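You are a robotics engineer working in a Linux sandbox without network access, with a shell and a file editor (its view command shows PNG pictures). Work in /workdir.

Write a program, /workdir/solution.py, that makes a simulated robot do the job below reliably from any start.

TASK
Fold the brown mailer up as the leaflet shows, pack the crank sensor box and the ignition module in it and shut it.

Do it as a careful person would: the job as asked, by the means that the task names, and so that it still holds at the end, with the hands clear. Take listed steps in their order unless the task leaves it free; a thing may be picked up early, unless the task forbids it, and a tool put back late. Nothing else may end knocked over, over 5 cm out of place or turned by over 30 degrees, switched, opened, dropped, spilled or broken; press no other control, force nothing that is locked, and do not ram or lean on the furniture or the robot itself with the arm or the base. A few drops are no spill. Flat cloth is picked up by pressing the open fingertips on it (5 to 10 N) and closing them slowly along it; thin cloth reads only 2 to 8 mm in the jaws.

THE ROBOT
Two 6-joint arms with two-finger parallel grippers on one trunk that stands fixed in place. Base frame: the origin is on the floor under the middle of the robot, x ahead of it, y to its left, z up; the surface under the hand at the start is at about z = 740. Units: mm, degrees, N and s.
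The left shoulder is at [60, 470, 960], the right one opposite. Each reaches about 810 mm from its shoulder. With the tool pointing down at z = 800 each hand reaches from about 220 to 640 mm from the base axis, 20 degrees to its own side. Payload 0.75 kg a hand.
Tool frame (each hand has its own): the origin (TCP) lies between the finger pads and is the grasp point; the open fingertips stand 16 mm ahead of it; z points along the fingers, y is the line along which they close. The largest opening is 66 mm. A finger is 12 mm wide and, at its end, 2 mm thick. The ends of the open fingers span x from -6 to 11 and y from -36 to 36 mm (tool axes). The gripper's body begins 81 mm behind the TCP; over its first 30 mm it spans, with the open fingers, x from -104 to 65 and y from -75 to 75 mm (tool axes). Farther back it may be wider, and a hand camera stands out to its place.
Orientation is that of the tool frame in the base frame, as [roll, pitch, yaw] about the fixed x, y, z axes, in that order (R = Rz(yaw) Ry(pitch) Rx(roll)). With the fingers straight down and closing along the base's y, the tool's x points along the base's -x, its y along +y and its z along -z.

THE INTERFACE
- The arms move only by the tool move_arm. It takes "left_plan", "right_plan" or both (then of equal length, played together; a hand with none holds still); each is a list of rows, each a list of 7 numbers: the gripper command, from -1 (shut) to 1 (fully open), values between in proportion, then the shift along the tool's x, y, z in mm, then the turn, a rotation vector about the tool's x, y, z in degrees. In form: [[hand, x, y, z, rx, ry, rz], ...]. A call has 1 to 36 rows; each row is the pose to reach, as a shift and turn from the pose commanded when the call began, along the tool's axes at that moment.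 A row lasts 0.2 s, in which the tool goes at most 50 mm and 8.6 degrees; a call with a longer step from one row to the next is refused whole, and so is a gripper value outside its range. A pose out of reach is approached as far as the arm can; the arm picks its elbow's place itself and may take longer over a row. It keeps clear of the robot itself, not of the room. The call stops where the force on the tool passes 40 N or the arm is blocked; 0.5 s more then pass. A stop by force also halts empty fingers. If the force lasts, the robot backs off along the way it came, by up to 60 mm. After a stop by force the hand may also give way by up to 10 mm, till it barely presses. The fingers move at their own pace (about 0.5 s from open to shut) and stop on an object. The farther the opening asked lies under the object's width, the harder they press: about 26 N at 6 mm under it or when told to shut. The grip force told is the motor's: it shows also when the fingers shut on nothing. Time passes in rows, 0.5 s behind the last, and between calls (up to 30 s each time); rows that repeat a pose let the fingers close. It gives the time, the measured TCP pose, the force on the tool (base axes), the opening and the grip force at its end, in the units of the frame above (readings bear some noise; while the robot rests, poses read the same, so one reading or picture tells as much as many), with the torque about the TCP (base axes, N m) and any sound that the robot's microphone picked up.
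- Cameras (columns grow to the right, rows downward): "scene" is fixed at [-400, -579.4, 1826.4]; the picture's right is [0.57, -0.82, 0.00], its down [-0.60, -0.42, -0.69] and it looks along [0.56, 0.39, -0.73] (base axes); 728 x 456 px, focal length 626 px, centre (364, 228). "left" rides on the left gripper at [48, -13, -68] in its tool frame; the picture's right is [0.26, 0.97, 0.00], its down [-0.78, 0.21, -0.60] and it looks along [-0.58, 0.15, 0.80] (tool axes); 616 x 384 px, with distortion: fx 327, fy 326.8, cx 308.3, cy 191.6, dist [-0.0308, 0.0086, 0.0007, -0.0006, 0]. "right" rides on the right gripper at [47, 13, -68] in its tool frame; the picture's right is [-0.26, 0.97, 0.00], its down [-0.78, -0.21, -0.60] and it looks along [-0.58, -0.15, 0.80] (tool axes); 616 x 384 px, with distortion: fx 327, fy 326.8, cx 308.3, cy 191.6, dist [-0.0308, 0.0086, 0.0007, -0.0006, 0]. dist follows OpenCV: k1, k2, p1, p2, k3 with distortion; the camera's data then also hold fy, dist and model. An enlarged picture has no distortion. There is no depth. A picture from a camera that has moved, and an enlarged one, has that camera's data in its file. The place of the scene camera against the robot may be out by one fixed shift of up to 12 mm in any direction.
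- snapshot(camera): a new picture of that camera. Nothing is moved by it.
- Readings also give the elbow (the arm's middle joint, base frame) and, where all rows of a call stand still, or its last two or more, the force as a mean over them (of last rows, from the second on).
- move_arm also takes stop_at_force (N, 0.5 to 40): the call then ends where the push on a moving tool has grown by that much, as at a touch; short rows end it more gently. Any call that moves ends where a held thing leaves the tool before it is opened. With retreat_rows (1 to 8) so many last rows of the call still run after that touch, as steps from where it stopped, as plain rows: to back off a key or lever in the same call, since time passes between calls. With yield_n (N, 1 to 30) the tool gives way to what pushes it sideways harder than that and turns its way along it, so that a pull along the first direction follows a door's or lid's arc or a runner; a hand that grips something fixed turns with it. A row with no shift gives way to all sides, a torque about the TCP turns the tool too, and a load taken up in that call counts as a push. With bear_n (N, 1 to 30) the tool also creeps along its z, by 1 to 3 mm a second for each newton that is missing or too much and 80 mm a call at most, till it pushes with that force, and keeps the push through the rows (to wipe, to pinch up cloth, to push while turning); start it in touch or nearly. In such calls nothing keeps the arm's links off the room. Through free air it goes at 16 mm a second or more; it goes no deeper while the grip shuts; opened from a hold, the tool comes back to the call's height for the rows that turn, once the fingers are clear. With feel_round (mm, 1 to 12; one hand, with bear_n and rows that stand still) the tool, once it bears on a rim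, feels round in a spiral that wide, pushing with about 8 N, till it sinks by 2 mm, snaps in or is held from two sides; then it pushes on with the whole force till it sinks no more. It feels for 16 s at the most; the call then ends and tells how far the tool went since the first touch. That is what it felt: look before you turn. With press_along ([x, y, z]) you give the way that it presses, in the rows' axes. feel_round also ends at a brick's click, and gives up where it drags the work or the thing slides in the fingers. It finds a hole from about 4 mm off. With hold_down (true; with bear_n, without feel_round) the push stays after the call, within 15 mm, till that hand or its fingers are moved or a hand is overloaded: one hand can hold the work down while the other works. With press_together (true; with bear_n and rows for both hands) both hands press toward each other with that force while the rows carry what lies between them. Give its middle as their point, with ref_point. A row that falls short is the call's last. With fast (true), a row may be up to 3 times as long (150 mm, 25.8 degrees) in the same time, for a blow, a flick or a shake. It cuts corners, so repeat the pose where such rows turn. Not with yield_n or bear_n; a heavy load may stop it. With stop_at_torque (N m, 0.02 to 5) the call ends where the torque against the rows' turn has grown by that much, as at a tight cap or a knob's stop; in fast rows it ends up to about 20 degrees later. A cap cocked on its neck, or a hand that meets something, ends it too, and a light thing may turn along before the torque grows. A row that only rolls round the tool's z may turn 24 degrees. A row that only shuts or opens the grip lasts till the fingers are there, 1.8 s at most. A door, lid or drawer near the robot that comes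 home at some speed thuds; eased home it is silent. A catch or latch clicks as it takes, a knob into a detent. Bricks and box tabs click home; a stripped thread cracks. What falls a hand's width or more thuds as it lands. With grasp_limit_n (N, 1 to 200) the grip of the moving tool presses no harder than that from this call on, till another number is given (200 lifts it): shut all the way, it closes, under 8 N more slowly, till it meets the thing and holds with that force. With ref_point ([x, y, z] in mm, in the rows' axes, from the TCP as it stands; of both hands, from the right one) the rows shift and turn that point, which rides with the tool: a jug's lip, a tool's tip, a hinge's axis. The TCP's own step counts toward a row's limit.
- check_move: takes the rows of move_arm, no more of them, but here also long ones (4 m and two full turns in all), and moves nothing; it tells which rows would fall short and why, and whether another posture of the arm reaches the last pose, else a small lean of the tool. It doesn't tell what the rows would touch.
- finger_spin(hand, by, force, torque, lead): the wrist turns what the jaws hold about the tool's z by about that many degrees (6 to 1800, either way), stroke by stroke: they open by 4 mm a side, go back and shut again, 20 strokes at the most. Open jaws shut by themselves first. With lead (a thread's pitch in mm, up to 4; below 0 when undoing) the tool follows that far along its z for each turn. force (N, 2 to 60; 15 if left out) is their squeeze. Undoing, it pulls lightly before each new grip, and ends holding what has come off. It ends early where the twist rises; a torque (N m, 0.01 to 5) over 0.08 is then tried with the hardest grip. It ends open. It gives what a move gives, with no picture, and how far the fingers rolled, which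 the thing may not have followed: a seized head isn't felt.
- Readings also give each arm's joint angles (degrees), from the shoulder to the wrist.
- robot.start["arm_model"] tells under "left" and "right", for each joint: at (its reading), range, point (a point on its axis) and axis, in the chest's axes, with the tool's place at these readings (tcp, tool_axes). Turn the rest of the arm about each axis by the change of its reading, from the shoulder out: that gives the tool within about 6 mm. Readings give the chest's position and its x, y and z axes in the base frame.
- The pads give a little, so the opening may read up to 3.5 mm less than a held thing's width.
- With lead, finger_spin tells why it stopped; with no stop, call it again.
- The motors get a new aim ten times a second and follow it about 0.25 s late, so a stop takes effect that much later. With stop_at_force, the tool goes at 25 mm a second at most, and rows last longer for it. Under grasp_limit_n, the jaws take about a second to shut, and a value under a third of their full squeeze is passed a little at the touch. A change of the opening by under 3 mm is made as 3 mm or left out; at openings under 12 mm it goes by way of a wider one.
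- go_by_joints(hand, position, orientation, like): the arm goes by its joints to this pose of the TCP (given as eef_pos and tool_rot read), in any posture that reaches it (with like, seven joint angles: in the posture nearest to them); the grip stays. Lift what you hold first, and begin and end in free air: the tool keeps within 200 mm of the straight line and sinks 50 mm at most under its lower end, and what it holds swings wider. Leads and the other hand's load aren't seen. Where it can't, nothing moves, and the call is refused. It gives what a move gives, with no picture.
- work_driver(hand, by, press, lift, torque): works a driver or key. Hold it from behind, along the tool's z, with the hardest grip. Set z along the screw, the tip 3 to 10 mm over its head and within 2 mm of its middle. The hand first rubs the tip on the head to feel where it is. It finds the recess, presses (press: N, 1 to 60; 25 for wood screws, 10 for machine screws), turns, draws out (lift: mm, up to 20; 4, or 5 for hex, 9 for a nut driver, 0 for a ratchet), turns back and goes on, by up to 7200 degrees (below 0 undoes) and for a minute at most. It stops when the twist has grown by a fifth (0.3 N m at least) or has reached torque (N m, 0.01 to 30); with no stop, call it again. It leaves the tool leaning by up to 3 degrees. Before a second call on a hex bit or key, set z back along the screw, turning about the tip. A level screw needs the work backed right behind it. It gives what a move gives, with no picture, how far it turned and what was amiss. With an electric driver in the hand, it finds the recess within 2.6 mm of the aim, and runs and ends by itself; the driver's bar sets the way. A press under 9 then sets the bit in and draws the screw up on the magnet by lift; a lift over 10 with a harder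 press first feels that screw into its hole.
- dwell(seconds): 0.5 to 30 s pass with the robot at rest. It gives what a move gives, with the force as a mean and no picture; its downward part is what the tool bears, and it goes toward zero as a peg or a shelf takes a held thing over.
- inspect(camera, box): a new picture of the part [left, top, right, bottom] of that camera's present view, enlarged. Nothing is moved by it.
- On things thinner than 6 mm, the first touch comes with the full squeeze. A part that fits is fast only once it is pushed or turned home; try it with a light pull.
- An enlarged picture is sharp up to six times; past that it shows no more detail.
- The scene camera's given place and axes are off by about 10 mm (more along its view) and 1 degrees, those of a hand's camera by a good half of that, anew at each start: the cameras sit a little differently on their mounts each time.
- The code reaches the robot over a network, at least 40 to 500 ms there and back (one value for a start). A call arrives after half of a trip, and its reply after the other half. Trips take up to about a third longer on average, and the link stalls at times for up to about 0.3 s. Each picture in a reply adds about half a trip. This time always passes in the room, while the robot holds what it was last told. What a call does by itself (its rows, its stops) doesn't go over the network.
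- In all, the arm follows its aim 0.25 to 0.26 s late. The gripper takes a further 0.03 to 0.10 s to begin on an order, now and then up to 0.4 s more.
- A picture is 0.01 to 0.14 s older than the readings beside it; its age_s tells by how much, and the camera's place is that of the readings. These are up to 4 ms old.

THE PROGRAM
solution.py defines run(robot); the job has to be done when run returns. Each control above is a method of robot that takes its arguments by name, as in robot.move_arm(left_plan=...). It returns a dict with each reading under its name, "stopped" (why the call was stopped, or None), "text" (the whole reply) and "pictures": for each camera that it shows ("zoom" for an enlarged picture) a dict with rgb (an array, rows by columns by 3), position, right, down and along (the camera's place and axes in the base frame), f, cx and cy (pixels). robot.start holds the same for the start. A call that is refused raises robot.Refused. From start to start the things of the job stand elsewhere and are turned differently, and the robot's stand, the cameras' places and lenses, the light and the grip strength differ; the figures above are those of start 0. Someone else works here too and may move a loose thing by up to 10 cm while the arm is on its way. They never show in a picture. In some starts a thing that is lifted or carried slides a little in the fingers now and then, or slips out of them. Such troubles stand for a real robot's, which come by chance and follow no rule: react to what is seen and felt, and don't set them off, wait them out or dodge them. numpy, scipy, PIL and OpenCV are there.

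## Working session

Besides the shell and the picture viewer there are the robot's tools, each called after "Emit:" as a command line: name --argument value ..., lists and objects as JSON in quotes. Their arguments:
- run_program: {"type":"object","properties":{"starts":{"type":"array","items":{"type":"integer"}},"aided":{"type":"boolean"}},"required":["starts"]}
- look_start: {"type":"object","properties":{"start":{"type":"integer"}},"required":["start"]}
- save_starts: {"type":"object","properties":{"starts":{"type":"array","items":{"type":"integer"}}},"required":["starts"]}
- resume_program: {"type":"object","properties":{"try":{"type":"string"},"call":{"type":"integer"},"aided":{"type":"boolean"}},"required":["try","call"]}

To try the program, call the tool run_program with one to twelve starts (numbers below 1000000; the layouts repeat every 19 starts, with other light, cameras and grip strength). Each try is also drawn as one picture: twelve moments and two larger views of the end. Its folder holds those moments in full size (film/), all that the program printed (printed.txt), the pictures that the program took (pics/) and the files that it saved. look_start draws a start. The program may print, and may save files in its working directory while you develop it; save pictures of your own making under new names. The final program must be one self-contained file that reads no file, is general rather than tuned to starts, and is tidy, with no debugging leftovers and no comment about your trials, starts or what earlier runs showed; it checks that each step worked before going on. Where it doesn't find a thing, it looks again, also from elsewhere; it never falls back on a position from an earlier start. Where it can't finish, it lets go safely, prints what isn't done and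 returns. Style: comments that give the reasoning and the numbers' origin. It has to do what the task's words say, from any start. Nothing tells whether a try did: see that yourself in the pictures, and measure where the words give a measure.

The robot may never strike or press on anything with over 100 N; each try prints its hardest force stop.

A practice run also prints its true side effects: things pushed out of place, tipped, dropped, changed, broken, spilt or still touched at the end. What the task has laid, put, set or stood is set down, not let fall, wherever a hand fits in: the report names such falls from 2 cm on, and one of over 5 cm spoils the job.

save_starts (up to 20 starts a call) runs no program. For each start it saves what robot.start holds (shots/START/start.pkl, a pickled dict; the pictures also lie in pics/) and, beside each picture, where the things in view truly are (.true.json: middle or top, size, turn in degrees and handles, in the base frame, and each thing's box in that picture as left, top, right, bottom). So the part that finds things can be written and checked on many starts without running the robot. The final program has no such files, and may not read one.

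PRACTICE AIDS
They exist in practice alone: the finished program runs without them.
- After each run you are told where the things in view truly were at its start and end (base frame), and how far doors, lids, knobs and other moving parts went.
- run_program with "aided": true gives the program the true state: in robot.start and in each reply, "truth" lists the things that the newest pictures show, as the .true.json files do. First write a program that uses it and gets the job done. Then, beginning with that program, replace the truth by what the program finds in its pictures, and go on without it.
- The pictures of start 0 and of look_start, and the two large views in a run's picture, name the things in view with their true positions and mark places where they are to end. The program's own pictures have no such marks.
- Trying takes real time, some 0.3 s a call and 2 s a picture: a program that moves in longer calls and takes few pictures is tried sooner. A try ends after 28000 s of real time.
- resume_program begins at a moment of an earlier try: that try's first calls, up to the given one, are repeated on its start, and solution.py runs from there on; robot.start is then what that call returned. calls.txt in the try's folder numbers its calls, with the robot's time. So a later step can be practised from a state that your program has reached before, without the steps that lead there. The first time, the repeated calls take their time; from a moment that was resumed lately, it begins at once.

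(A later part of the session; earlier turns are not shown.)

View /tmp/m0.png

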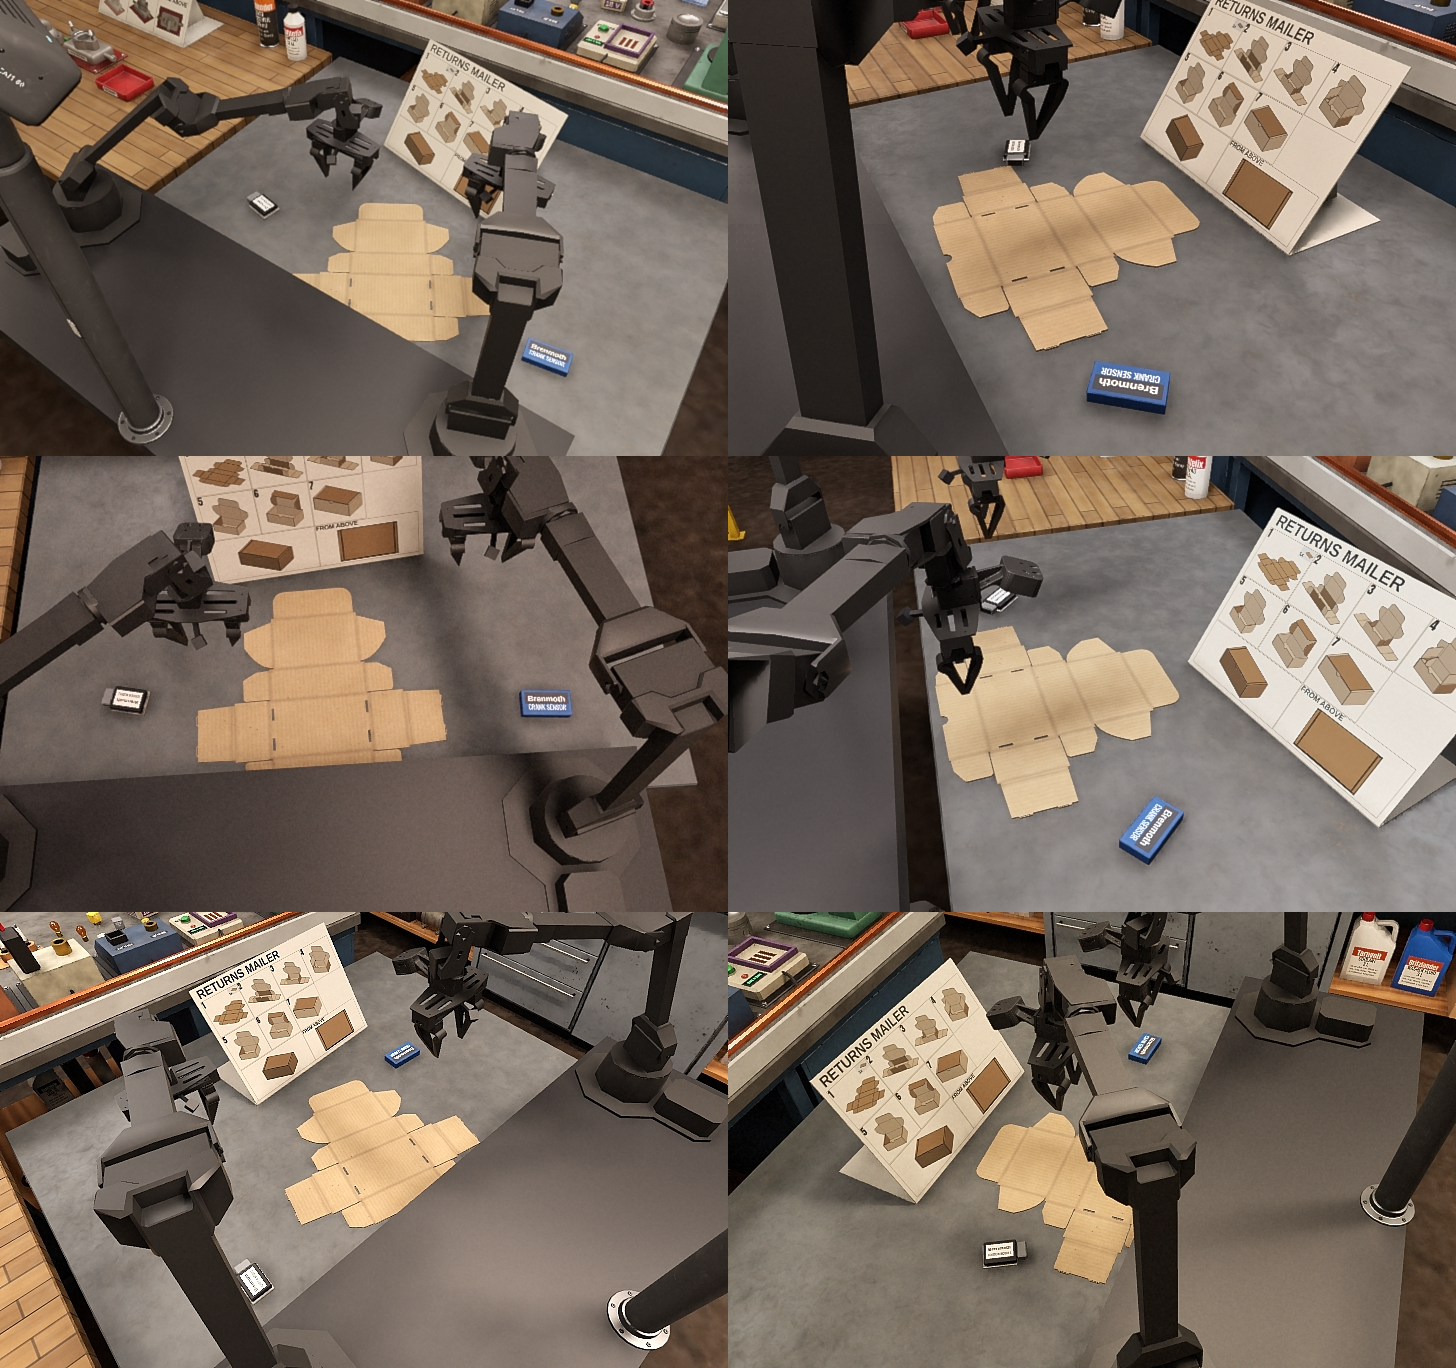

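View /tmp/m6.png

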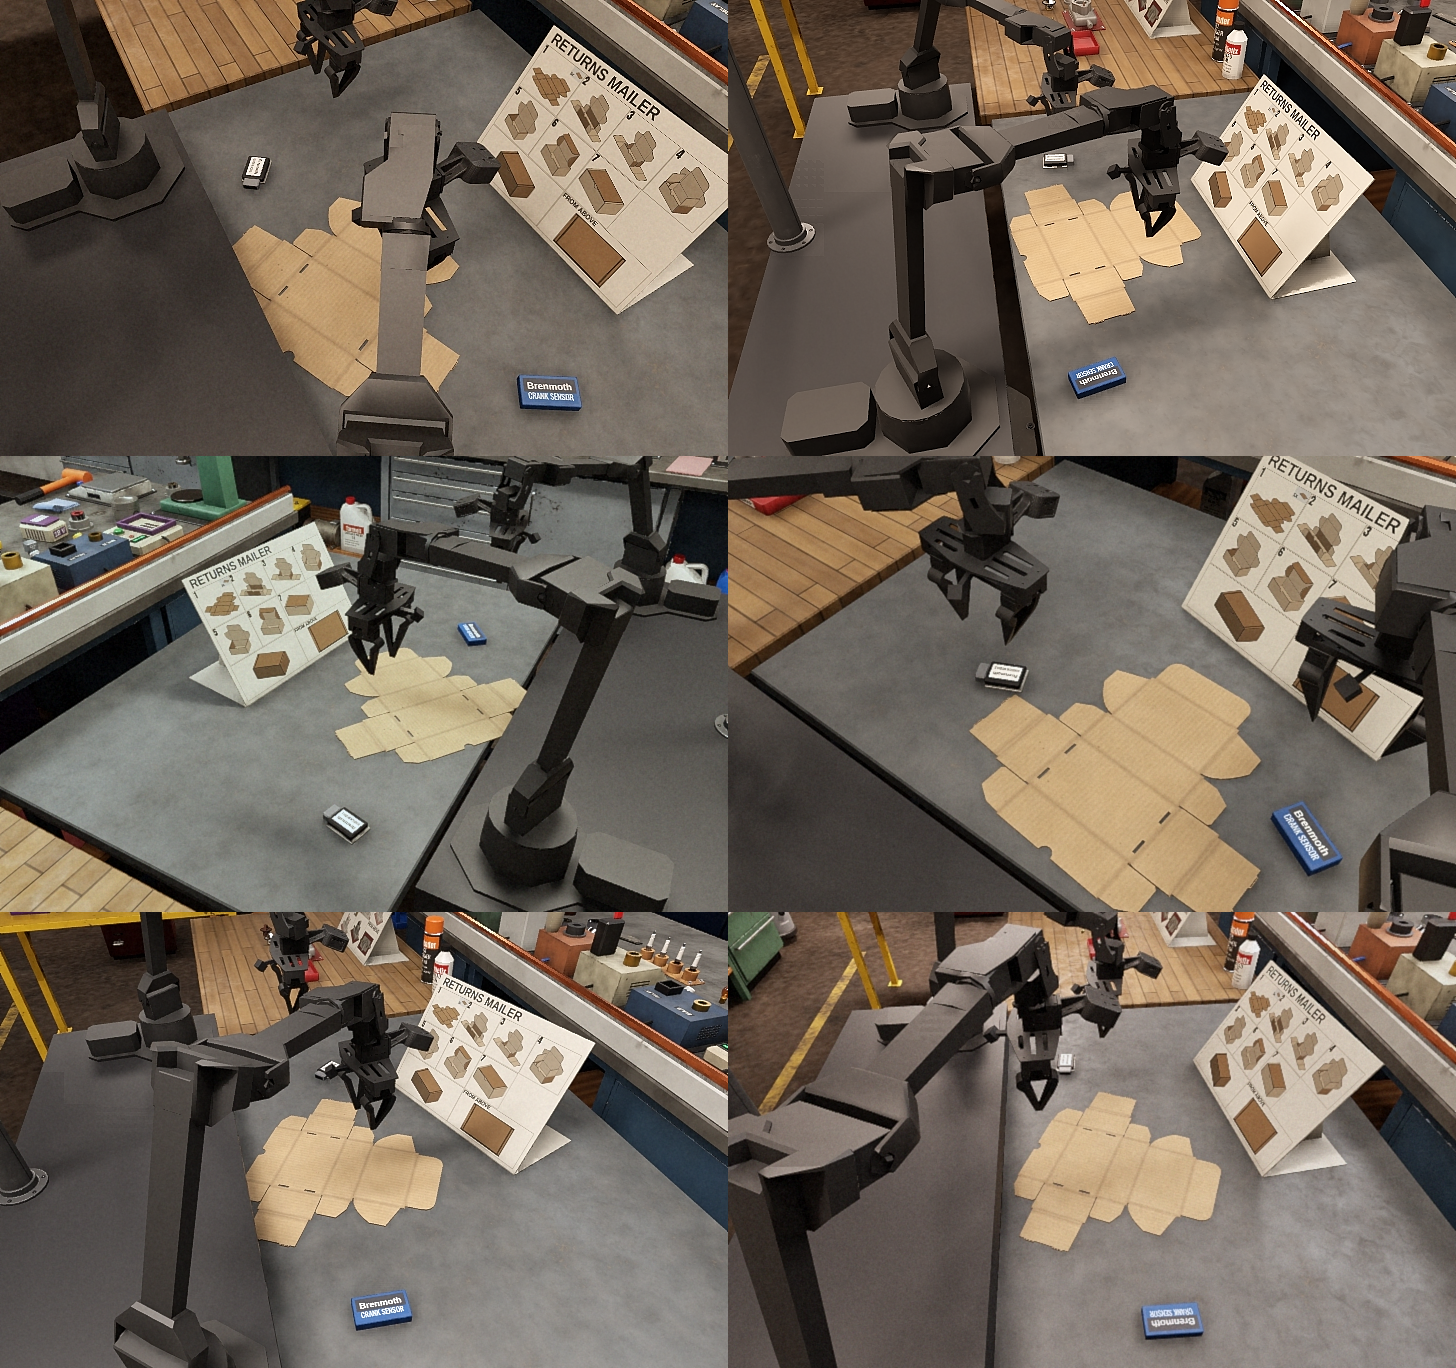

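View /tmp/m12.png

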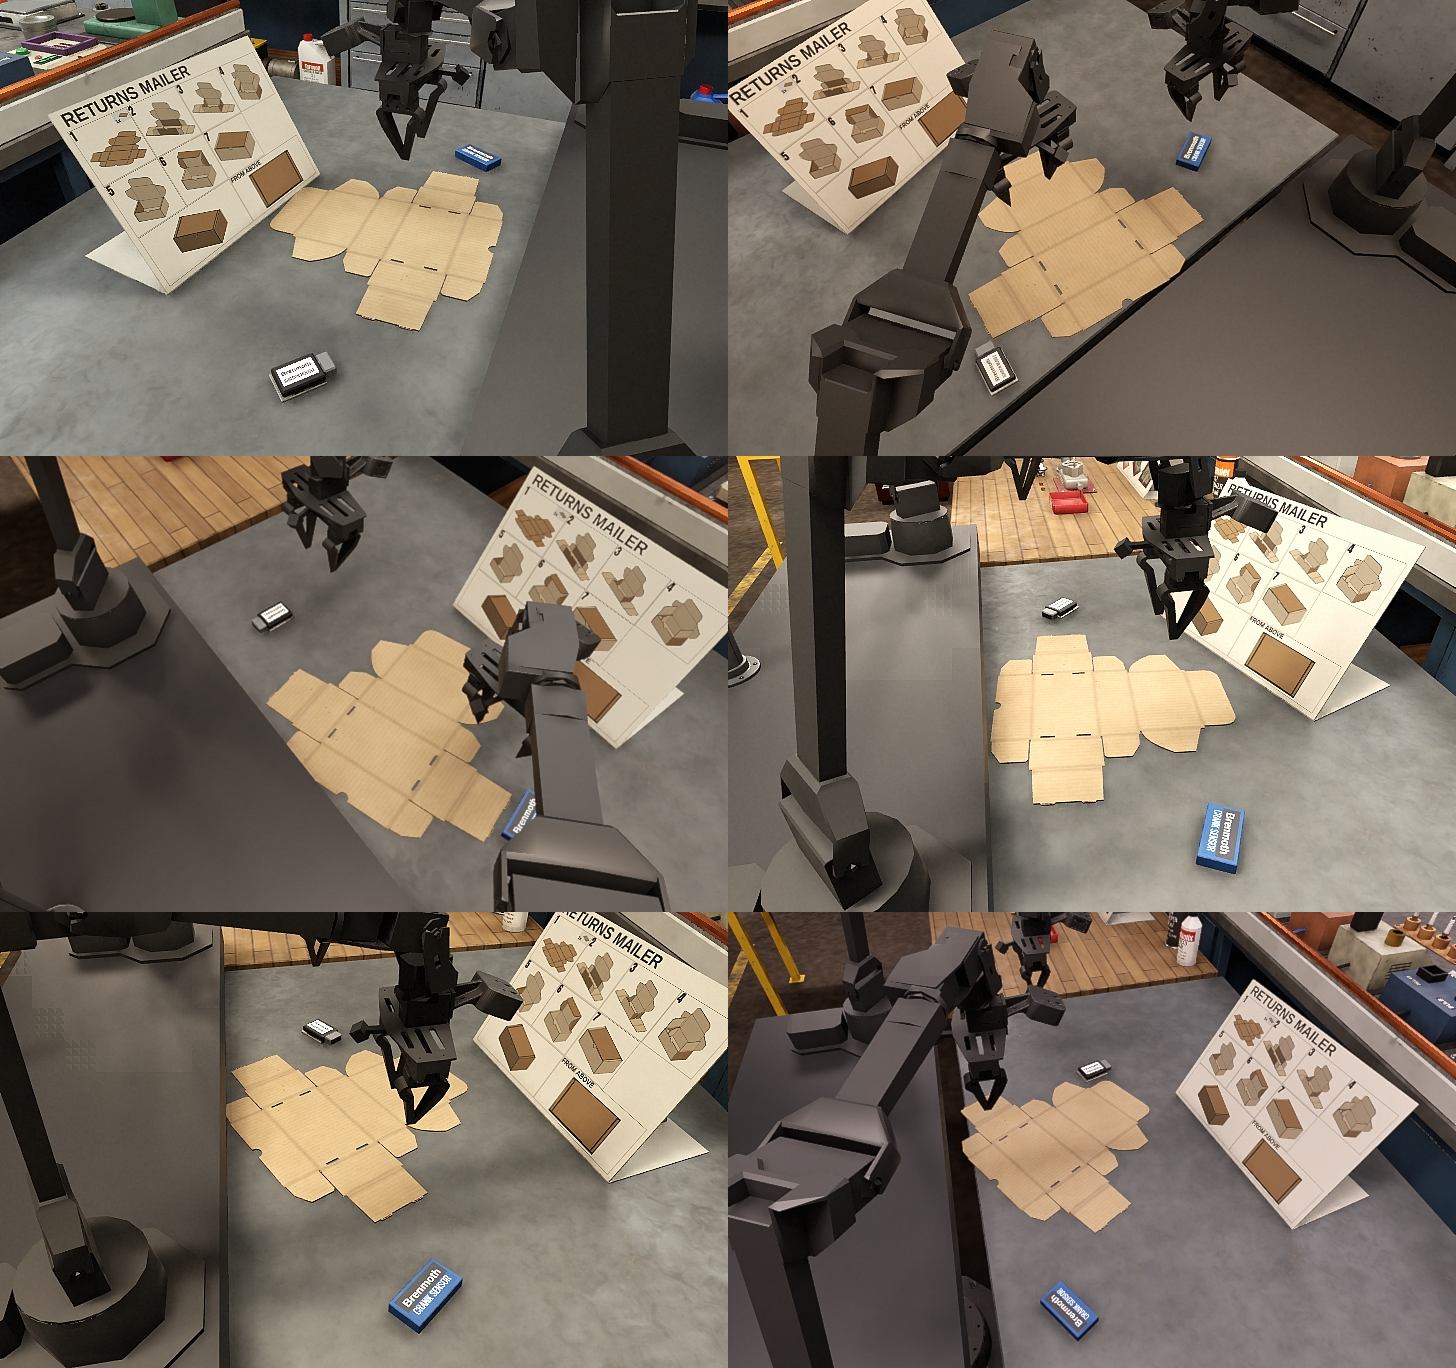

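```bash
cd /workdir; python3 -c "import mujoco; print(mujoco.__version__)"; python3 -c "
import pkgutil; print(sorted(m.name for m in pkgutil.iter_modules() if 'site-packages' in str(m.module_finder)))"; which gcc g++ cc; python3 -c "
import json
for i in range(19):
    print(i, open(f'shots/{i}/pics/000_scene.json').read())
import pickle
for i in range(19):
    s=pickle.load(open(f'shots/{i}/start.pkl','rb')); print(i,s['left_eef_pos'],s['left_tool_rot'],s['right_eef_pos'],s['right_tool_rot'],s['chest position'],s['arm_model']['left']['point'][1])
"
```

```text
3.10.0
['OpenGL', 'PIL', 'absl', 'etils', 'fsspec', 'glfw', 'importlib_resources', 'mujoco', 'numpy', 'scipy', 'typing_extensions', 'zipp']
0 {"position": [-400.0, -579.4, 1826.4], "right": [0.5721, -0.8202, 0.0], "down": [-0.5974, -0.4167, -0.6852], "along": [0.562, 0.392, -0.7284], "f": 626.4, "cx": 364.0, "cy": 228.0, "age_s": 0.036}
1 {"position": [94.1, -718.9, 1327.5], "right": [0.8703, -0.4925, 0.0], "down": [-0.2916, -0.5153, -0.8059], "along": [0.3969, 0.7014, -0.592], "f": 621.0, "cx": 364.0, "cy": 228.0, "age_s": 0.097}
2 {"position": [-8.5, -131.1, 1787.3], "right": [-0.0547, -0.9985, 0.0], "down": [-0.9408, 0.0515, -0.335], "along": [0.3345, -0.0183, -0.9422], "f": 591.8, "cx": 364.0, "cy": 228.0, "age_s": 0.087}
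3 {"position": [290.3, -615.9, 1426.5], "right": [0.9607, -0.2775, 0.0], "down": [-0.1827, -0.6326, -0.7526], "along": [0.2089, 0.7231, -0.6584], "f": 596.9, "cx": 364.0, "cy": 228.0, "age_s": 0.079}
4 {"position": [-99.7, 437.3, 1566.4], "right": [-0.6735, -0.7392, 0.0], "down": [-0.5812, 0.5295, -0.618], "along": [0.4568, -0.4162, -0.7862], "f": 435.2, "cx": 364.0, "cy": 228.0, "age_s": 0.044}
5 {"position": [28.4, 781.2, 1708.8], "right": [-0.9284, -0.3716, 0.0], "down": [-0.2735, 0.6833, -0.677], "along": [0.2516, -0.6285, -0.736], "f": 626.4, "cx": 364.0, "cy": 228.0, "age_s": 0.02}
6 {"position": [120.3, -357.8, 1614.0], "right": [0.8922, -0.4517, 0.0], "down": [-0.3629, -0.7167, -0.5955], "along": [0.269, 0.5313, -0.8033], "f": 577.8, "cx": 364.0, "cy": 228.0, "age_s": 0.038}
7 {"position": [202.3, -1052.1, 1642.8], "right": [0.9764, -0.216, 0.0], "down": [-0.139, -0.6282, -0.7656], "along": [0.1654, 0.7475, -0.6434], "f": 626.4, "cx": 364.0, "cy": 228.0, "age_s": 0.028}
8 {"position": [-19.4, 1116.9, 1577.5], "right": [-0.8883, -0.4592, 0.0], "down": [-0.2639, 0.5105, -0.8184], "along": [0.3758, -0.727, -0.5747], "f": 626.4, "cx": 364.0, "cy": 228.0, "age_s": 0.124}
9 {"position": [-39.8, -373.3, 1522.9], "right": [0.5847, -0.8113, 0.0], "down": [-0.6107, -0.4402, -0.6582], "along": [0.534, 0.3848, -0.7528], "f": 626.4, "cx": 364.0, "cy": 228.0, "age_s": 0.104}
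10 {"position": [206.4, -766.3, 1460.9], "right": [0.9559, -0.2937, 0.0], "down": [-0.1913, -0.6225, -0.7588], "along": [0.2229, 0.7254, -0.6513], "f": 491.3, "cx": 364.0, "cy": 228.0, "age_s": 0.026}
11 {"position": [303.1, -611.6, 1471.2], "right": [0.9923, -0.1243, 0.0], "down": [-0.0867, -0.692, -0.7167], "along": [0.0891, 0.7111, -0.6974], "f": 463.5, "cx": 364.0, "cy": 228.0, "age_s": 0.112}
12 {"position": [156.9, 692.9, 1314.3], "right": [-0.9139, -0.406, 0.0], "down": [-0.2349, 0.5288, -0.8156], "along": [0.3311, -0.7454, -0.5786], "f": 545.8, "cx": 364.0, "cy": 228.0, "age_s": 0.054}
13 {"position": [-46.7, 232.0, 1559.6], "right": [-0.6483, -0.7614, 0.0], "down": [-0.6227, 0.5302, -0.5754], "along": [0.4381, -0.3731, -0.8179], "f": 523.5, "cx": 364.0, "cy": 228.0, "age_s": 0.034}
14 {"position": [25.6, -341.9, 1591.6], "right": [0.788, -0.6157, 0.0], "down": [-0.5019, -0.6423, -0.5793], "along": [0.3567, 0.4565, -0.8151], "f": 547.9, "cx": 364.0, "cy": 228.0, "age_s": 0.042}
15 {"position": [221.1, -806.8, 1318.5], "right": [0.9846, -0.1748, 0.0], "down": [-0.098, -0.5521, -0.828], "along": [0.1448, 0.8153, -0.5607], "f": 561.0, "cx": 364.0, "cy": 228.0, "age_s": 0.075}
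16 {"position": [278.4, -847.7, 1389.1], "right": [0.9863, -0.1651, 0.0], "down": [-0.1103, -0.6587, -0.7443], "along": [0.1229, 0.7341, -0.6679], "f": 593.2, "cx": 364.0, "cy": 228.0, "age_s": 0.028}
17 {"position": [277.7, -634.9, 1538.9], "right": [0.9689, -0.2475, 0.0], "down": [-0.1823, -0.7136, -0.6764], "along": [0.1674, 0.6554, -0.7365], "f": 493.8, "cx": 364.0, "cy": 228.0, "age_s": 0.106}
18 {"position": [-96.1, -690.0, 1761.6], "right": [0.8612, -0.5083, 0.0], "down": [-0.3649, -0.6182, -0.6962], "along": [0.3539, 0.5995, -0.7179], "f": 626.4, "cx": 364.0, "cy": 228.0, "age_s": 0.113}
0 [352.3, -2.1, 968.7] [179.0, -0.8, 179.5] [370.0, -331.9, 1030.8] [-179.4, -1.0, -179.9] [-0.1, 0.1, 959.9] [60.0, 470.0, 0.0]
1 [339.5, 97.3, 1039.8] [178.9, -0.8, 179.7] [323.9, -140.3, 1015.9] [-178.9, -0.8, -179.7] [-0.0, 0.1, 960.1] [60.0, 470.0, 0.0]
2 [347.3, 61.7, 988.2] [179.0, -0.8, 179.7] [447.9, -348.1, 1013.8] [-179.5, -1.2, -179.8] [-0.1, -0.2, 960.1] [60.0, 470.0, 0.0]
3 [365.0, 281.4, 998.5] [179.3, -1.0, 179.8] [286.2, -15.5, 941.8] [-178.9, -0.7, -179.5] [-0.1, 0.1, 959.9] [60.0, 470.0, 0.0]
4 [482.0, 347.2, 984.5] [179.6, -1.3, 179.8] [279.5, -69.1, 1050.6] [-179.0, -0.6, -179.6] [-0.0, -0.1, 960.0] [60.0, 470.0, 0.0]
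5 [324.1, 141.9, 1055.6] [179.1, -0.9, 179.8] [276.4, -81.2, 1067.4] [-178.8, -0.7, -179.6] [0.1, -0.1, 960.0] [60.0, 470.0, 0.0]
6 [424.9, 351.2, 996.6] [179.6, -1.2, 179.9] [350.7, -9.4, 1015.3] [-179.0, -0.7, -179.5] [-0.1, -0.0, 960.1] [60.0, 470.0, 0.0]
7 [345.3, 70.4, 965.4] [178.9, -0.7, 179.8] [432.5, -303.9, 1022.3] [-179.5, -1.2, -179.8] [-0.2, 0.0, 960.1] [60.0, 470.0, 0.0]
8 [352.9, 369.0, 1035.0] [179.6, -1.0, -180.0] [284.7, -41.8, 1038.6] [-178.9, -0.7, -179.6] [-0.1, 0.2, 960.1] [60.0, 470.0, 0.0]
9 [348.8, 51.5, 1002.6] [178.9, -0.9, 179.6] [419.5, -349.1, 1040.1] [-179.6, -1.1, -179.8] [0.1, 0.1, 960.1] [60.0, 470.0, 0.0]
10 [322.9, 145.3, 1049.4] [179.0, -0.8, 179.8] [393.5, -135.9, 966.7] [-179.1, -0.9, -179.8] [0.1, 0.0, 960.0] [60.0, 470.0, 0.0]
11 [399.9, 246.3, 967.9] [179.5, -1.0, 179.8] [276.3, -83.2, 1061.6] [-178.9, -0.7, -179.7] [0.1, -0.2, 960.0] [60.0, 470.0, 0.0]
12 [340.9, 92.4, 1001.4] [178.9, -0.8, 179.7] [336.0, -248.2, 1061.0] [-179.3, -0.9, -179.9] [0.1, -0.1, 960.0] [60.0, 470.0, 0.0]
13 [351.3, 26.6, 1028.0] [178.8, -0.9, 179.6] [328.8, -310.6, 981.6] [-179.4, -1.0, -179.9] [0.0, -0.2, 960.0] [60.0, 470.0, 0.0]
14 [365.1, 203.2, 1018.6] [179.1, -1.0, 179.9] [382.2, -164.8, 965.3] [-179.1, -1.0, -179.7] [0.0, 0.1, 960.1] [60.0, 470.0, 0.0]
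15 [274.6, 92.1, 1069.6] [178.9, -0.5, 179.9] [415.5, -233.7, 995.3] [-179.3, -1.1, -179.7] [-0.1, -0.1, 959.9] [60.0, 470.0, 0.0]
16 [351.2, 27.9, 998.0] [178.9, -0.8, 179.7] [411.0, -331.1, 966.6] [-179.7, -1.0, -179.9] [-0.0, 0.0, 959.9] [60.0, 470.0, 0.0]
17 [401.4, 243.5, 1037.8] [179.2, -1.1, 179.9] [277.8, -78.9, 1069.1] [-178.9, -0.7, -179.8] [0.1, 0.0, 960.1] [60.0, 470.0, 0.0]
18 [401.2, 257.9, 1007.1] [179.4, -1.1, 179.9] [396.0, -126.5, 966.0] [-179.0, -1.0, -179.7] [-0.0, 0.0, 959.9] [60.0, 470.0, 0.0]which: no gcc in (/usr/local/sbin:/usr/local/bin:/usr/sbin:/usr/bin:/sbin:/bin)
which: no g++ in (/usr/local/sbin:/usr/local/bin:/usr/sbin:/usr/bin:/sbin:/bin)
which: no cc in (/usr/local/sbin:/usr/local/bin:/usr/sbin:/usr/bin:/sbin:/bin)
```

```bash
cd /workdir; cat > solution.py <<'EOF'
import numpy as np
from PIL import Image
def run(robot):
    boxes={'leaf':[400,0,700,260],'l1':[450,10,560,110],'l2':[540,40,660,150],'l3':[420,60,540,170],'l4':[480,130,600,240],
           'b':[190,150,490,360],'b1':[195,160,320,270],'b2':[220,250,400,360],'b3':[330,160,480,280],'ign':[260,125,320,180]}
    for n,b in boxes.items():
        r=robot.inspect(camera='scene',box=b)
        p=r['pictures']['zoom']
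        print(n,{k:(v if k!='rgb' else v.shape) for k,v in p.items()})
        Image.fromarray(p['rgb']).save(f'z_{n}.png')
    print(r.keys()); print(r['text'])
    r=robot.move_arm(left_plan=[[1,0,0,0,0,0,0]])
    print(r.keys()); print(r['text']); print(r['pictures'].keys())
    print([ (t['name']) for t in r.get('truth',[])])
    r=robot.check_move(left_plan=[[1,0,0,600,0,0,0]])
    print(r)
    r=robot.dwell(seconds=0.5)
    print(r)
    print([a for a in dir(robot) if not a.startswith('_')])
EOF
```

```text
(no output)
```

Emit:
run_program --starts '[1]' --aided true

```text
start 1: the program ran to its end; ended at 10 s after 13 calls; force stops 0; side effects: none; picture: runs/002_start1/film.png
truly, at the start (base frame, mm): brown mailer middle [354.0, -11.0, 741.0], turned -97.0 degrees; crank sensor box middle [348.0, -336.0, 749.0], turned 139.0 degrees; brown mailer inside top [358.0, -11.0, 743.0], turned -97.0 degrees; ignition module middle [453.0, 235.0, 750.0], turned -117.0 degrees; brown mailer right outer wall middle [340.0, -135.0, 741.0], turned to -0.0 degrees (shut 90.0, open 0.0); brown mailer right wall top middle [336.0, -169.0, 741.0], turned to 0.0 degrees (shut 90.0, open 0.0); brown mailer right inner wall middle [332.0, -203.0, 741.0], turned to 0.0 degrees (shut 90.0, open 0.0); brown mailer right front ear middle [257.0, -114.0, 742.0], turned to -0.0 degrees (shut 90.0, open 0.0); brown mailer right back ear middle [425.0, -133.0, 741.0], turned to 0.0 degrees (shut 90.0, open 0.0); brown mailer left outer wall middle [368.0, 114.0, 741.0], turned to -0.0 degrees (shut 90.0, open 0.0); brown mailer left front ear middle [283.0, 112.0, 742.0], turned to -0.0 degrees (shut 90.0, open 0.0); brown mailer left wall top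 middle [372.0, 148.0, 741.0], turned to -0.0 degrees (shut 90.0, open 0.0); brown mailer front wall middle [269.0, -1.0, 742.0], turned to -0.0 degrees (shut 90.0, open 0.0); brown mailer left inner wall middle [376.0, 182.0, 741.0], turned to -0.0 degrees (shut 90.0, open 0.0); brown mailer left back ear middle [450.0, 93.0, 741.0], turned to 0.0 degrees (shut 90.0, open 0.0); brown mailer back wall middle [439.0, -20.0, 741.0], turned to 0.0 degrees (shut 90.0, open 0.0)
truly, at the end (base frame, mm): brown mailer middle [354.0, -11.0, 741.0], turned -97.0 degrees; crank sensor box middle [348.0, -336.0, 749.0], turned 139.0 degrees; brown mailer inside top [358.0, -11.0, 743.0], turned -97.0 degrees; ignition module middle [453.0, 235.0, 750.0], turned -117.0 degrees; brown mailer right outer wall middle [340.0, -135.0, 741.0], turned to -0.0 degrees (shut 90.0, open 0.0); brown mailer right wall top middle [336.0, -169.0, 741.0], turned to 0.0 degrees (shut 90.0, open 0.0); brown mailer right inner wall middle [332.0, -203.0, 741.0], turned to 0.0 degrees (shut 90.0, open 0.0); brown mailer right front ear middle [257.0, -114.0, 742.0], turned to -0.0 degrees (shut 90.0, open 0.0); brown mailer right back ear middle [425.0, -133.0, 741.0], turned to 0.0 degrees (shut 90.0, open 0.0); brown mailer left outer wall middle [368.0, 114.0, 741.0], turned to -0.0 degrees (shut 90.0, open 0.0); brown mailer left front ear middle [283.0, 112.0, 742.0], turned to -0.0 degrees (shut 90.0, open 0.0); brown mailer left wall top middle [372.0, 148.0, 741.0], turned to -0.0 degrees (shut 90.0, open 0.0); brown mailer front wall middle [269.0, -1.0, 742.0], turned to -0.0 degrees (shut 90.0, open 0.0); brown mailer left inner wall middle [376.0, 182.0, 741.0], turned to -0.0 degrees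 (shut 90.0, open 0.0); brown mailer left back ear middle [450.0, 93.0, 741.0], turned to 0.0 degrees (shut 90.0, open 0.0); brown mailer back wall middle [439.0, -20.0, 741.0], turned to 0.0 degrees (shut 90.0, open 0.0)
truly, parts that move: brown mailer right outer wall turns from 90 (shut) to 0 (open) degrees: -0 at the start, -0 to -0 on the way, -0 at the end; brown mailer right wall top turns from 90 (shut) to 0 (open) degrees: 0 at the start, 0 to 0 on the way, 0 at the end; brown mailer right inner wall turns from 90 (shut) to 0 (open) degrees: 0 at the start, 0 to 0 on the way, 0 at the end; brown mailer right front ear turns from 90 (shut) to 0 (open) degrees: -0 at the start, -0 to -0 on the way, -0 at the end; brown mailer right back ear turns from 90 (shut) to 0 (open) degrees: 0 at the start, 0 to 0 on the way, 0 at the end; brown mailer left outer wall turns from 90 (shut) to 0 (open) degrees: -0 at the start, -0 to -0 on the way, -0 at the end; brown mailer left front ear turns from 90 (shut) to 0 (open) degrees: -0 at the start, -0 to -0 on the way, -0 at the end; brown mailer left wall top turns from 90 (shut) to 0 (open) degrees: -0 at the start, -0 to -0 on the way, -0 at the end
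centre': [340.0, -135.0, 741.0], 'moves': 'turns', 'axis': [-0.99, 0.11, 0.0], 'pivot': [343.0, -103.0, 741.0], 'now': -0.0, 'shut_open': [90.0, 0.0]}, {'name': 'brown mailer right wall top', 'centre': [336.0, -169.0, 741.0], 'moves': 'turns', 'axis': [-0.99, 0.11, 0.0], 'pivot': [336.0, -166.0, 741.0], 'now': 0.0, 'shut_open': [90.0, 0.0]}, {'name': 'brown mailer right inner wall', 'centre': [332.0, -203.0, 741.0], 'handles': [[329.0, -227.0, 741.0]], 'moves': 'turns', 'axis': [-0.99, 0.11, 0.0], 'pivot': [335.0, -173.0, 741.0], 'now': 0.0, 'shut_open': [90.0, 0.0]}, {'name': 'brown mailer right front ear', 'centre': [257.0, -114.0, 742.0], 'handles': [[259.0, -133.0, 742.0]], 'moves': 'turns', 'axis': [-0.99, 0.11, 0.0], 'pivot': [258.0, -90.0, 742.0], 'now': -0.0, 'shut_open': [90.0, 0.0]}, {'name': 'brown mailer right back ear', 'centre': [425.0, -133.0, 741.0], 'handles': [[419.0, -151.0, 741.0]], 'moves': 'turns', 'axis': [-0.99, 0.11, 0.0], 'pivot': [429.0, -110.0, 741.0], 'now': 0.0, 'shut_open': [90.0, 0.0]}, {'name': 'brown mailer left outer wall', 'centre': [368.0, 114.0, 741.0], 'moves': 'turns', 'axis': [0.99, -0.11, 0.0], 'pivot': [365.0, 82.0, 741.0], 'now': -0.0, 'shut_open': [90.0, 0.0]}, {'name': 'brown mailer left front ear', 'centre': [283.0, 112.0, 742.0], 'handles': [[289.0, 130.0, 742.0]], 'moves': 'turns', 'axis': [0.99, -0.11, 0.0], 'pivot': [278.0, 88.0, 742.0], 'now': -0.0, 'shut_open': [90.0, 0.0]}, {'name': 'brown mailer left wall top', 'centre': [372.0, 148.0, 741.0], 'moves': 'turns', 'axis': [0.99, -0.11, 0.0], 'pivot': [372.0, 145.0, 741.0], 'now': -0.0, 'shut_open': [90.0, 0.0]}, {'name': 'brown mailer front wall', 'centre': [269.0, -1.0, 742.0], 'moves': 'turns', 'axis': [0.11, 0.99, 0.0], 'pivot': [300.0, -5.0, 742.0], 'now': -0.0, 'shut_open':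 [90.0, 0.0]}, {'name': 'brown mailer left inner wall', 'centre': [376.0, 182.0, 741.0], 'handles': [[379.0, 205.0, 741.0]], 'moves': 'turns', 'axis': [0.99, -0.11, 0.0], 'pivot': [372.0, 151.0, 741.0], 'now': -0.0, 'shut_open': [90.0, 0.0]}, {'name': 'brown mailer left back ear', 'centre': [450.0, 93.0, 741.0], 'handles': [[449.0, 111.0, 741.0]], 'moves': 'turns', 'axis': [0.99, -0.11, 0.0], 'pivot': [450.0, 69.0, 741.0], 'now': 0.0, 'shut_open': [90.0, 0.0]}, {'name': 'brown mailer back wall', 'centre': [439.0, -20.0, 741.0], 'moves': 'turns', 'axis': [-0.11, -0.99, 0.0], 'pivot': [408.0, -17.0, 741.0], 'now': 0.0, 'shut_open': [90.0, 0.0]}], 'pictures': {}}
['Refused', 'start']
```

```bash
cd /workdir; ls -R runs/002_start1 | head -60; cut -c1-700 runs/002_start1/printed.txt | head -70; cat runs/002_start1/calls.txt
```

```text
runs/002_start1:
calls.txt
film
film.png
pics
printed.txt
solution.py
z_b.png
z_b1.png
z_b2.png
z_b3.png
z_ign.png
z_l1.png
z_l2.png
z_l3.png
z_l4.png
z_leaf.png

runs/002_start1/film:
00_0s.png
01_0s.png
02_0s.png
03_5s.png
04_5s.png
05_5s.png
06_5s.png
07_5s.png
08_5s.png
09_10s.png
10_10s.png
11_10s.png

runs/002_start1/pics:
000_left.json
000_left.png
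000_right.json
000_right.png
000_scene.json
000_scene.png
001_zoom.json
001_zoom.png
002_zoom.json
002_zoom.png
003_zoom.json
003_zoom.png
004_zoom.json
004_zoom.png
005_zoom.json
005_zoom.png
006_zoom.json
006_zoom.png
007_zoom.json
007_zoom.png
008_zoom.json
008_zoom.png
010_zoom.json
010_zoom.png
011_zoom.json
011_zoom.png
leaf {'position': array([  94.1, -718.9, 1327.5]), 'right': array([ 0.8703, -0.4925,  0.    ]), 'down': array([-0.2916, -0.5153, -0.8059]), 'along': array([ 0.3969,  0.7014, -0.592 ]), 'f': 1089.1, 'cx': 89.6, 'cy': 399.9, 'age_s': 0.115, 'rgb': (456, 728, 3)}
l1 {'position': array([  94.1, -718.9, 1327.5]), 'right': array([ 0.8703, -0.4925,  0.    ]), 'down': array([-0.2916, -0.5153, -0.8059]), 'along': array([ 0.3969,  0.7014, -0.592 ]), 'f': 2831.6, 'cx': -279.0, 'cy': 994.1, 'age_s': 0.112, 'rgb': (456, 728, 3)}
l2 {'position': array([  94.1, -718.9, 1327.5]), 'right': array([ 0.8703, -0.4925,  0.    ]), 'down': array([-0.2916, -0.5153, -0.8059]), 'along': array([ 0.3969,  0.7014, -0.592 ]), 'f': 2574.2, 'cx': -614.3, 'cy': 779.3, 'age_s': 0.101, 'rgb': (456, 728, 3)}
l3 {'position': array([  94.1, -718.9, 1327.5]), 'right': array([ 0.8703, -0.4925,  0.    ]), 'down': array([-0.2916, -0.5153, -0.8059]), 'along': array([ 0.3969,  0.7014, -0.592 ]), 'f': 2574.2, 'cx': -116.9, 'cy': 696.4, 'age_s': 0.108, 'rgb': (456, 728, 3)}
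l4 {'position': array([  94.1, -718.9, 1327.5]), 'right': array([ 0.8703, -0.4925,  0.    ]), 'down': array([-0.2916, -0.5153, -0.8059]), 'along': array([ 0.3969,  0.7014, -0.592 ]), 'f': 2574.2, 'cx': -365.6, 'cy': 406.3, 'age_s': 0.121, 'rgb': (456, 728, 3)}
b {'position': array([  94.1, -718.9, 1327.5]), 'right': array([ 0.8703, -0.4925,  0.    ]), 'down': array([-0.2916, -0.5153, -0.8059]), 'along': array([ 0.3969,  0.7014, -0.592 ]), 'f': 1348.4, 'cx': 416.1, 'cy': 169.4, 'age_s': 0.098, 'rgb': (456, 728, 3)}
b1 {'position': array([  94.1, -718.9, 1327.5]), 'right': array([ 0.8703, -0.4925,  0.    ]), 'down': array([-0.2916, -0.5153, -0.8059]), 'along': array([ 0.3969,  0.7014, -0.592 ]), 'f': 2574.2, 'cx': 805.5, 'cy': 281.9, 'age_s': 0.128, 'rgb': (456, 728, 3)}
b2 {'position': array([  94.1, -718.9, 1327.5]), 'right': array([ 0.8703, -0.4925,  0.    ]), 'down': array([-0.2916, -0.5153, -0.8059]), 'along': array([ 0.3969,  0.7014, -0.592 ]), 'f': 2511.4, 'cx': 582.4, 'cy': -83.4, 'age_s': 0.125, 'rgb': (456, 728, 3)}
b3 {'position': array([  94.1, -718.9, 1327.5]), 'right': array([ 0.8703, -0.4925,  0.    ]), 'down': array([-0.2916, -0.5153, -0.8059]), 'along': array([ 0.3969,  0.7014, -0.592 ]), 'f': 2359.6, 'cx': 208.2, 'cy': 258.4, 'age_s': 0.119, 'rgb': (456, 728, 3)}
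ign {'position': array([  94.1, -718.9, 1327.5]), 'right': array([ 0.8703, -0.4925,  0.    ]), 'down': array([-0.2916, -0.5153, -0.8059]), 'along': array([ 0.3969,  0.7014, -0.592 ]), 'f': 5148.3, 'cx': 977.5, 'cy': 854.0, 'age_s': 0.105, 'rgb': (456, 728, 3)}
dict_keys(['stopped', 'text', '8.29 times; it has an f, cx and cy of its own', 'truth', 'pictures'])
8.29 times; it has an f, cx and cy of its own
dict_keys(['stopped', 'text', 'time', 'left_eef_pos', 'left_tool_rot', 'left_ft_force', 'left_mean force', 'left_ft_torque', 'left_gripper_width', 'left_gripper_force', 'left_joint angles', 'left_elbow', 'right_eef_pos', 'right_tool_rot', 'right_ft_force', 'right_mean force', 'right_ft_torque', 'right_gripper_width', 'right_gripper_force', 'right_joint angles', 'right_elbow', "left joints allow a turn about the tool's z of", 'chest position', 'chest axes', 'truth', 'pictures'])
time: 8.5
left_eef_pos: [340.1, 96.8, 1039.6]
left_tool_rot: [179.0, -0.7, 179.7]
left_ft_force: [1.0, -1.1, 1.1]
left_mean force: [1.49, -1.77, 0.83]
left_ft_torque: [-0.02, 0.05, 0.0]
left_gripper_width: 66.0
left_gripper_force: 0.0
left_joint angles: [53.1, 23.0, 0.0, 61.9, 0.0, 96.3, 52.8]
left_elbow: [163.0, 332.0, 1212.9]
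right_eef_pos: [323.7, -139.9, 1015.9]
right_tool_rot: [-179.0, -0.9, -179.7]
right_ft_force: [1.4, 1.8, 1.3]
right_mean force: [1.23, 1.6, 0.74]
right_ft_torque: [-0.03, 0.04, -0.02]
right_gripper_width: 66.0
right_gripper_force: 0.2
right_joint angles: [51.3, 13.5, 0.0, 80.8, 0.1, 87.1, 51.0]
right_elbow: [140.0, -369.9, 1238.1]
left joints allow a turn about the tool's z of: [220.0, -120.0]
chest position: [-0.0, 0.1, 960.1]
chest axes: [[1.0, 0.0, 0.0], [0.0, 1.0, 0.0], [0.0, 0.0, 1.0]]
dict_keys([])
['brown mailer', 'crank sensor box', 'brown mailer inside', 'ignition module', 'brown mailer right outer wall', 'brown mailer right wall top', 'brown mailer right inner wall', 'brown mailer right front ear', 'brown mailer right back ear', 'brown mailer left outer wall', 'brown mailer left front ear', 'brown mailer left wall top', 'brown mailer front wall', 'brown mailer left inner wall', 'brown mailer left back ear', 'brown mailer back wall']
{'stopped': None, 'text': 'left hand would fall short: row 1 (row 1: joint 2 at its end (1 is at the shoulder); short by 107.0 mm and 0.0 degrees; no clear posture reaches the last pose from here)', 'left hand would fall short': 'row 1 (row 1: joint 2 at its end (1 is at the shoulder); short by 107.0 mm and 0.0 degrees; no clear posture reaches the last pose from here)', 'truth': [{'name': 'brown mailer', 'centre': [354.0, -11.0, 741.0], 'size': [186.0, 108.0, 3.0], 'yaw': -97.0, 'tilt': 0, 'foot_top_z': [740.0, 743.0]}, {'name': 'crank sensor box', 'centre': [348.0, -336.0, 749.0], 'size': [90.0, 48.0, 18.0], 'yaw': 139.0, 'tilt': 0, 'foot_top_z': [740.0, 758.0]}, {'name': 'brown mailer ins
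{'stopped': None, 'text': 'time: 10.2\nleft_eef_pos: [340.1, 96.8, 1039.6]\nleft_tool_rot: [179.0, -0.7, 179.7]\nleft_ft_force: [1.1, -2.3, 0.6]\nleft_mean force: [1.61, -1.83, 1.09]\nleft_ft_torque: [-0.01, 0.01, 0.01]\nleft_gripper_width: 66.0\nleft_gripper_force: 0.1\nleft_joint angles: [53.1, 23.0, 0.0, 61.9, 0.0, 96.3, 52.8]\nleft_elbow: [163.0, 332.0, 1212.9]\nright_eef_pos: [323.7, -139.9, 1015.9]\nright_tool_rot: [-179.0, -0.9, -179.7]\nright_ft_force: [0.2, 1.6, 1.3]\nright_mean force: [1.07, 1.36, 0.8]\nright_ft_torque: [-0.08, 0.05, -0.03]\nright_gripper_width: 66.0\nright_gripper_force: 0.1\nright_joint angles: [51.3, 13.5, 0.0, 80.8, 0.1, 87.1, 51.0]\nright_elbow: [140.0, -369.9
['Refused', 'start']
1 0.2 s inspect
2 1.0 s inspect
3 1.7 s inspect
4 2.5 s inspect
5 3.2 s inspect
6 4.0 s inspect
7 4.7 s inspect
8 5.5 s inspect
9 6.3 s inspect
10 7.0 s inspect
11 8.5 s move_arm
12 8.9 s check_move
13 10.2 s dwell
```

```bash
cd /workdir; cat > mont.py <<'EOF'
import sys
from PIL import Image, ImageDraw
def mont(files,out,cols=2,scale=1.0,label=True):
    ims=[Image.open(f).convert('RGB') for f in files]
    w=int(max(i.width for i in ims)*scale); h=int(max(i.height for i in ims)*scale)
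    rows=(len(ims)+cols-1)//cols
    W=Image.new('RGB',(w*cols,h*rows))
    for j,im in enumerate(ims):
        im=im.resize((int(im.width*scale),int(im.height*scale)),Image.LANCZOS)
        if label:
            d=ImageDraw.Draw(im); t=files[j].split('/')[-1][:-4]; d.rectangle([0,0,6*len(t)+4,12],fill='black'); d.text((2,0),t,fill='yellow')
        W.paste(im,(w*(j%cols),h*(j//cols)))
    W.save(out)
if __name__=='__main__':
    mont(sys.argv[3:],'/tmp/m.png',int(sys.argv[1]),float(sys.argv[2]))
EOF
python3 mont.py 2 1 runs/002_start1/z_l[1-4].png runs/002_start1/z_b.png runs/002_start1/z_ign.png
```

```text
(no output)
```

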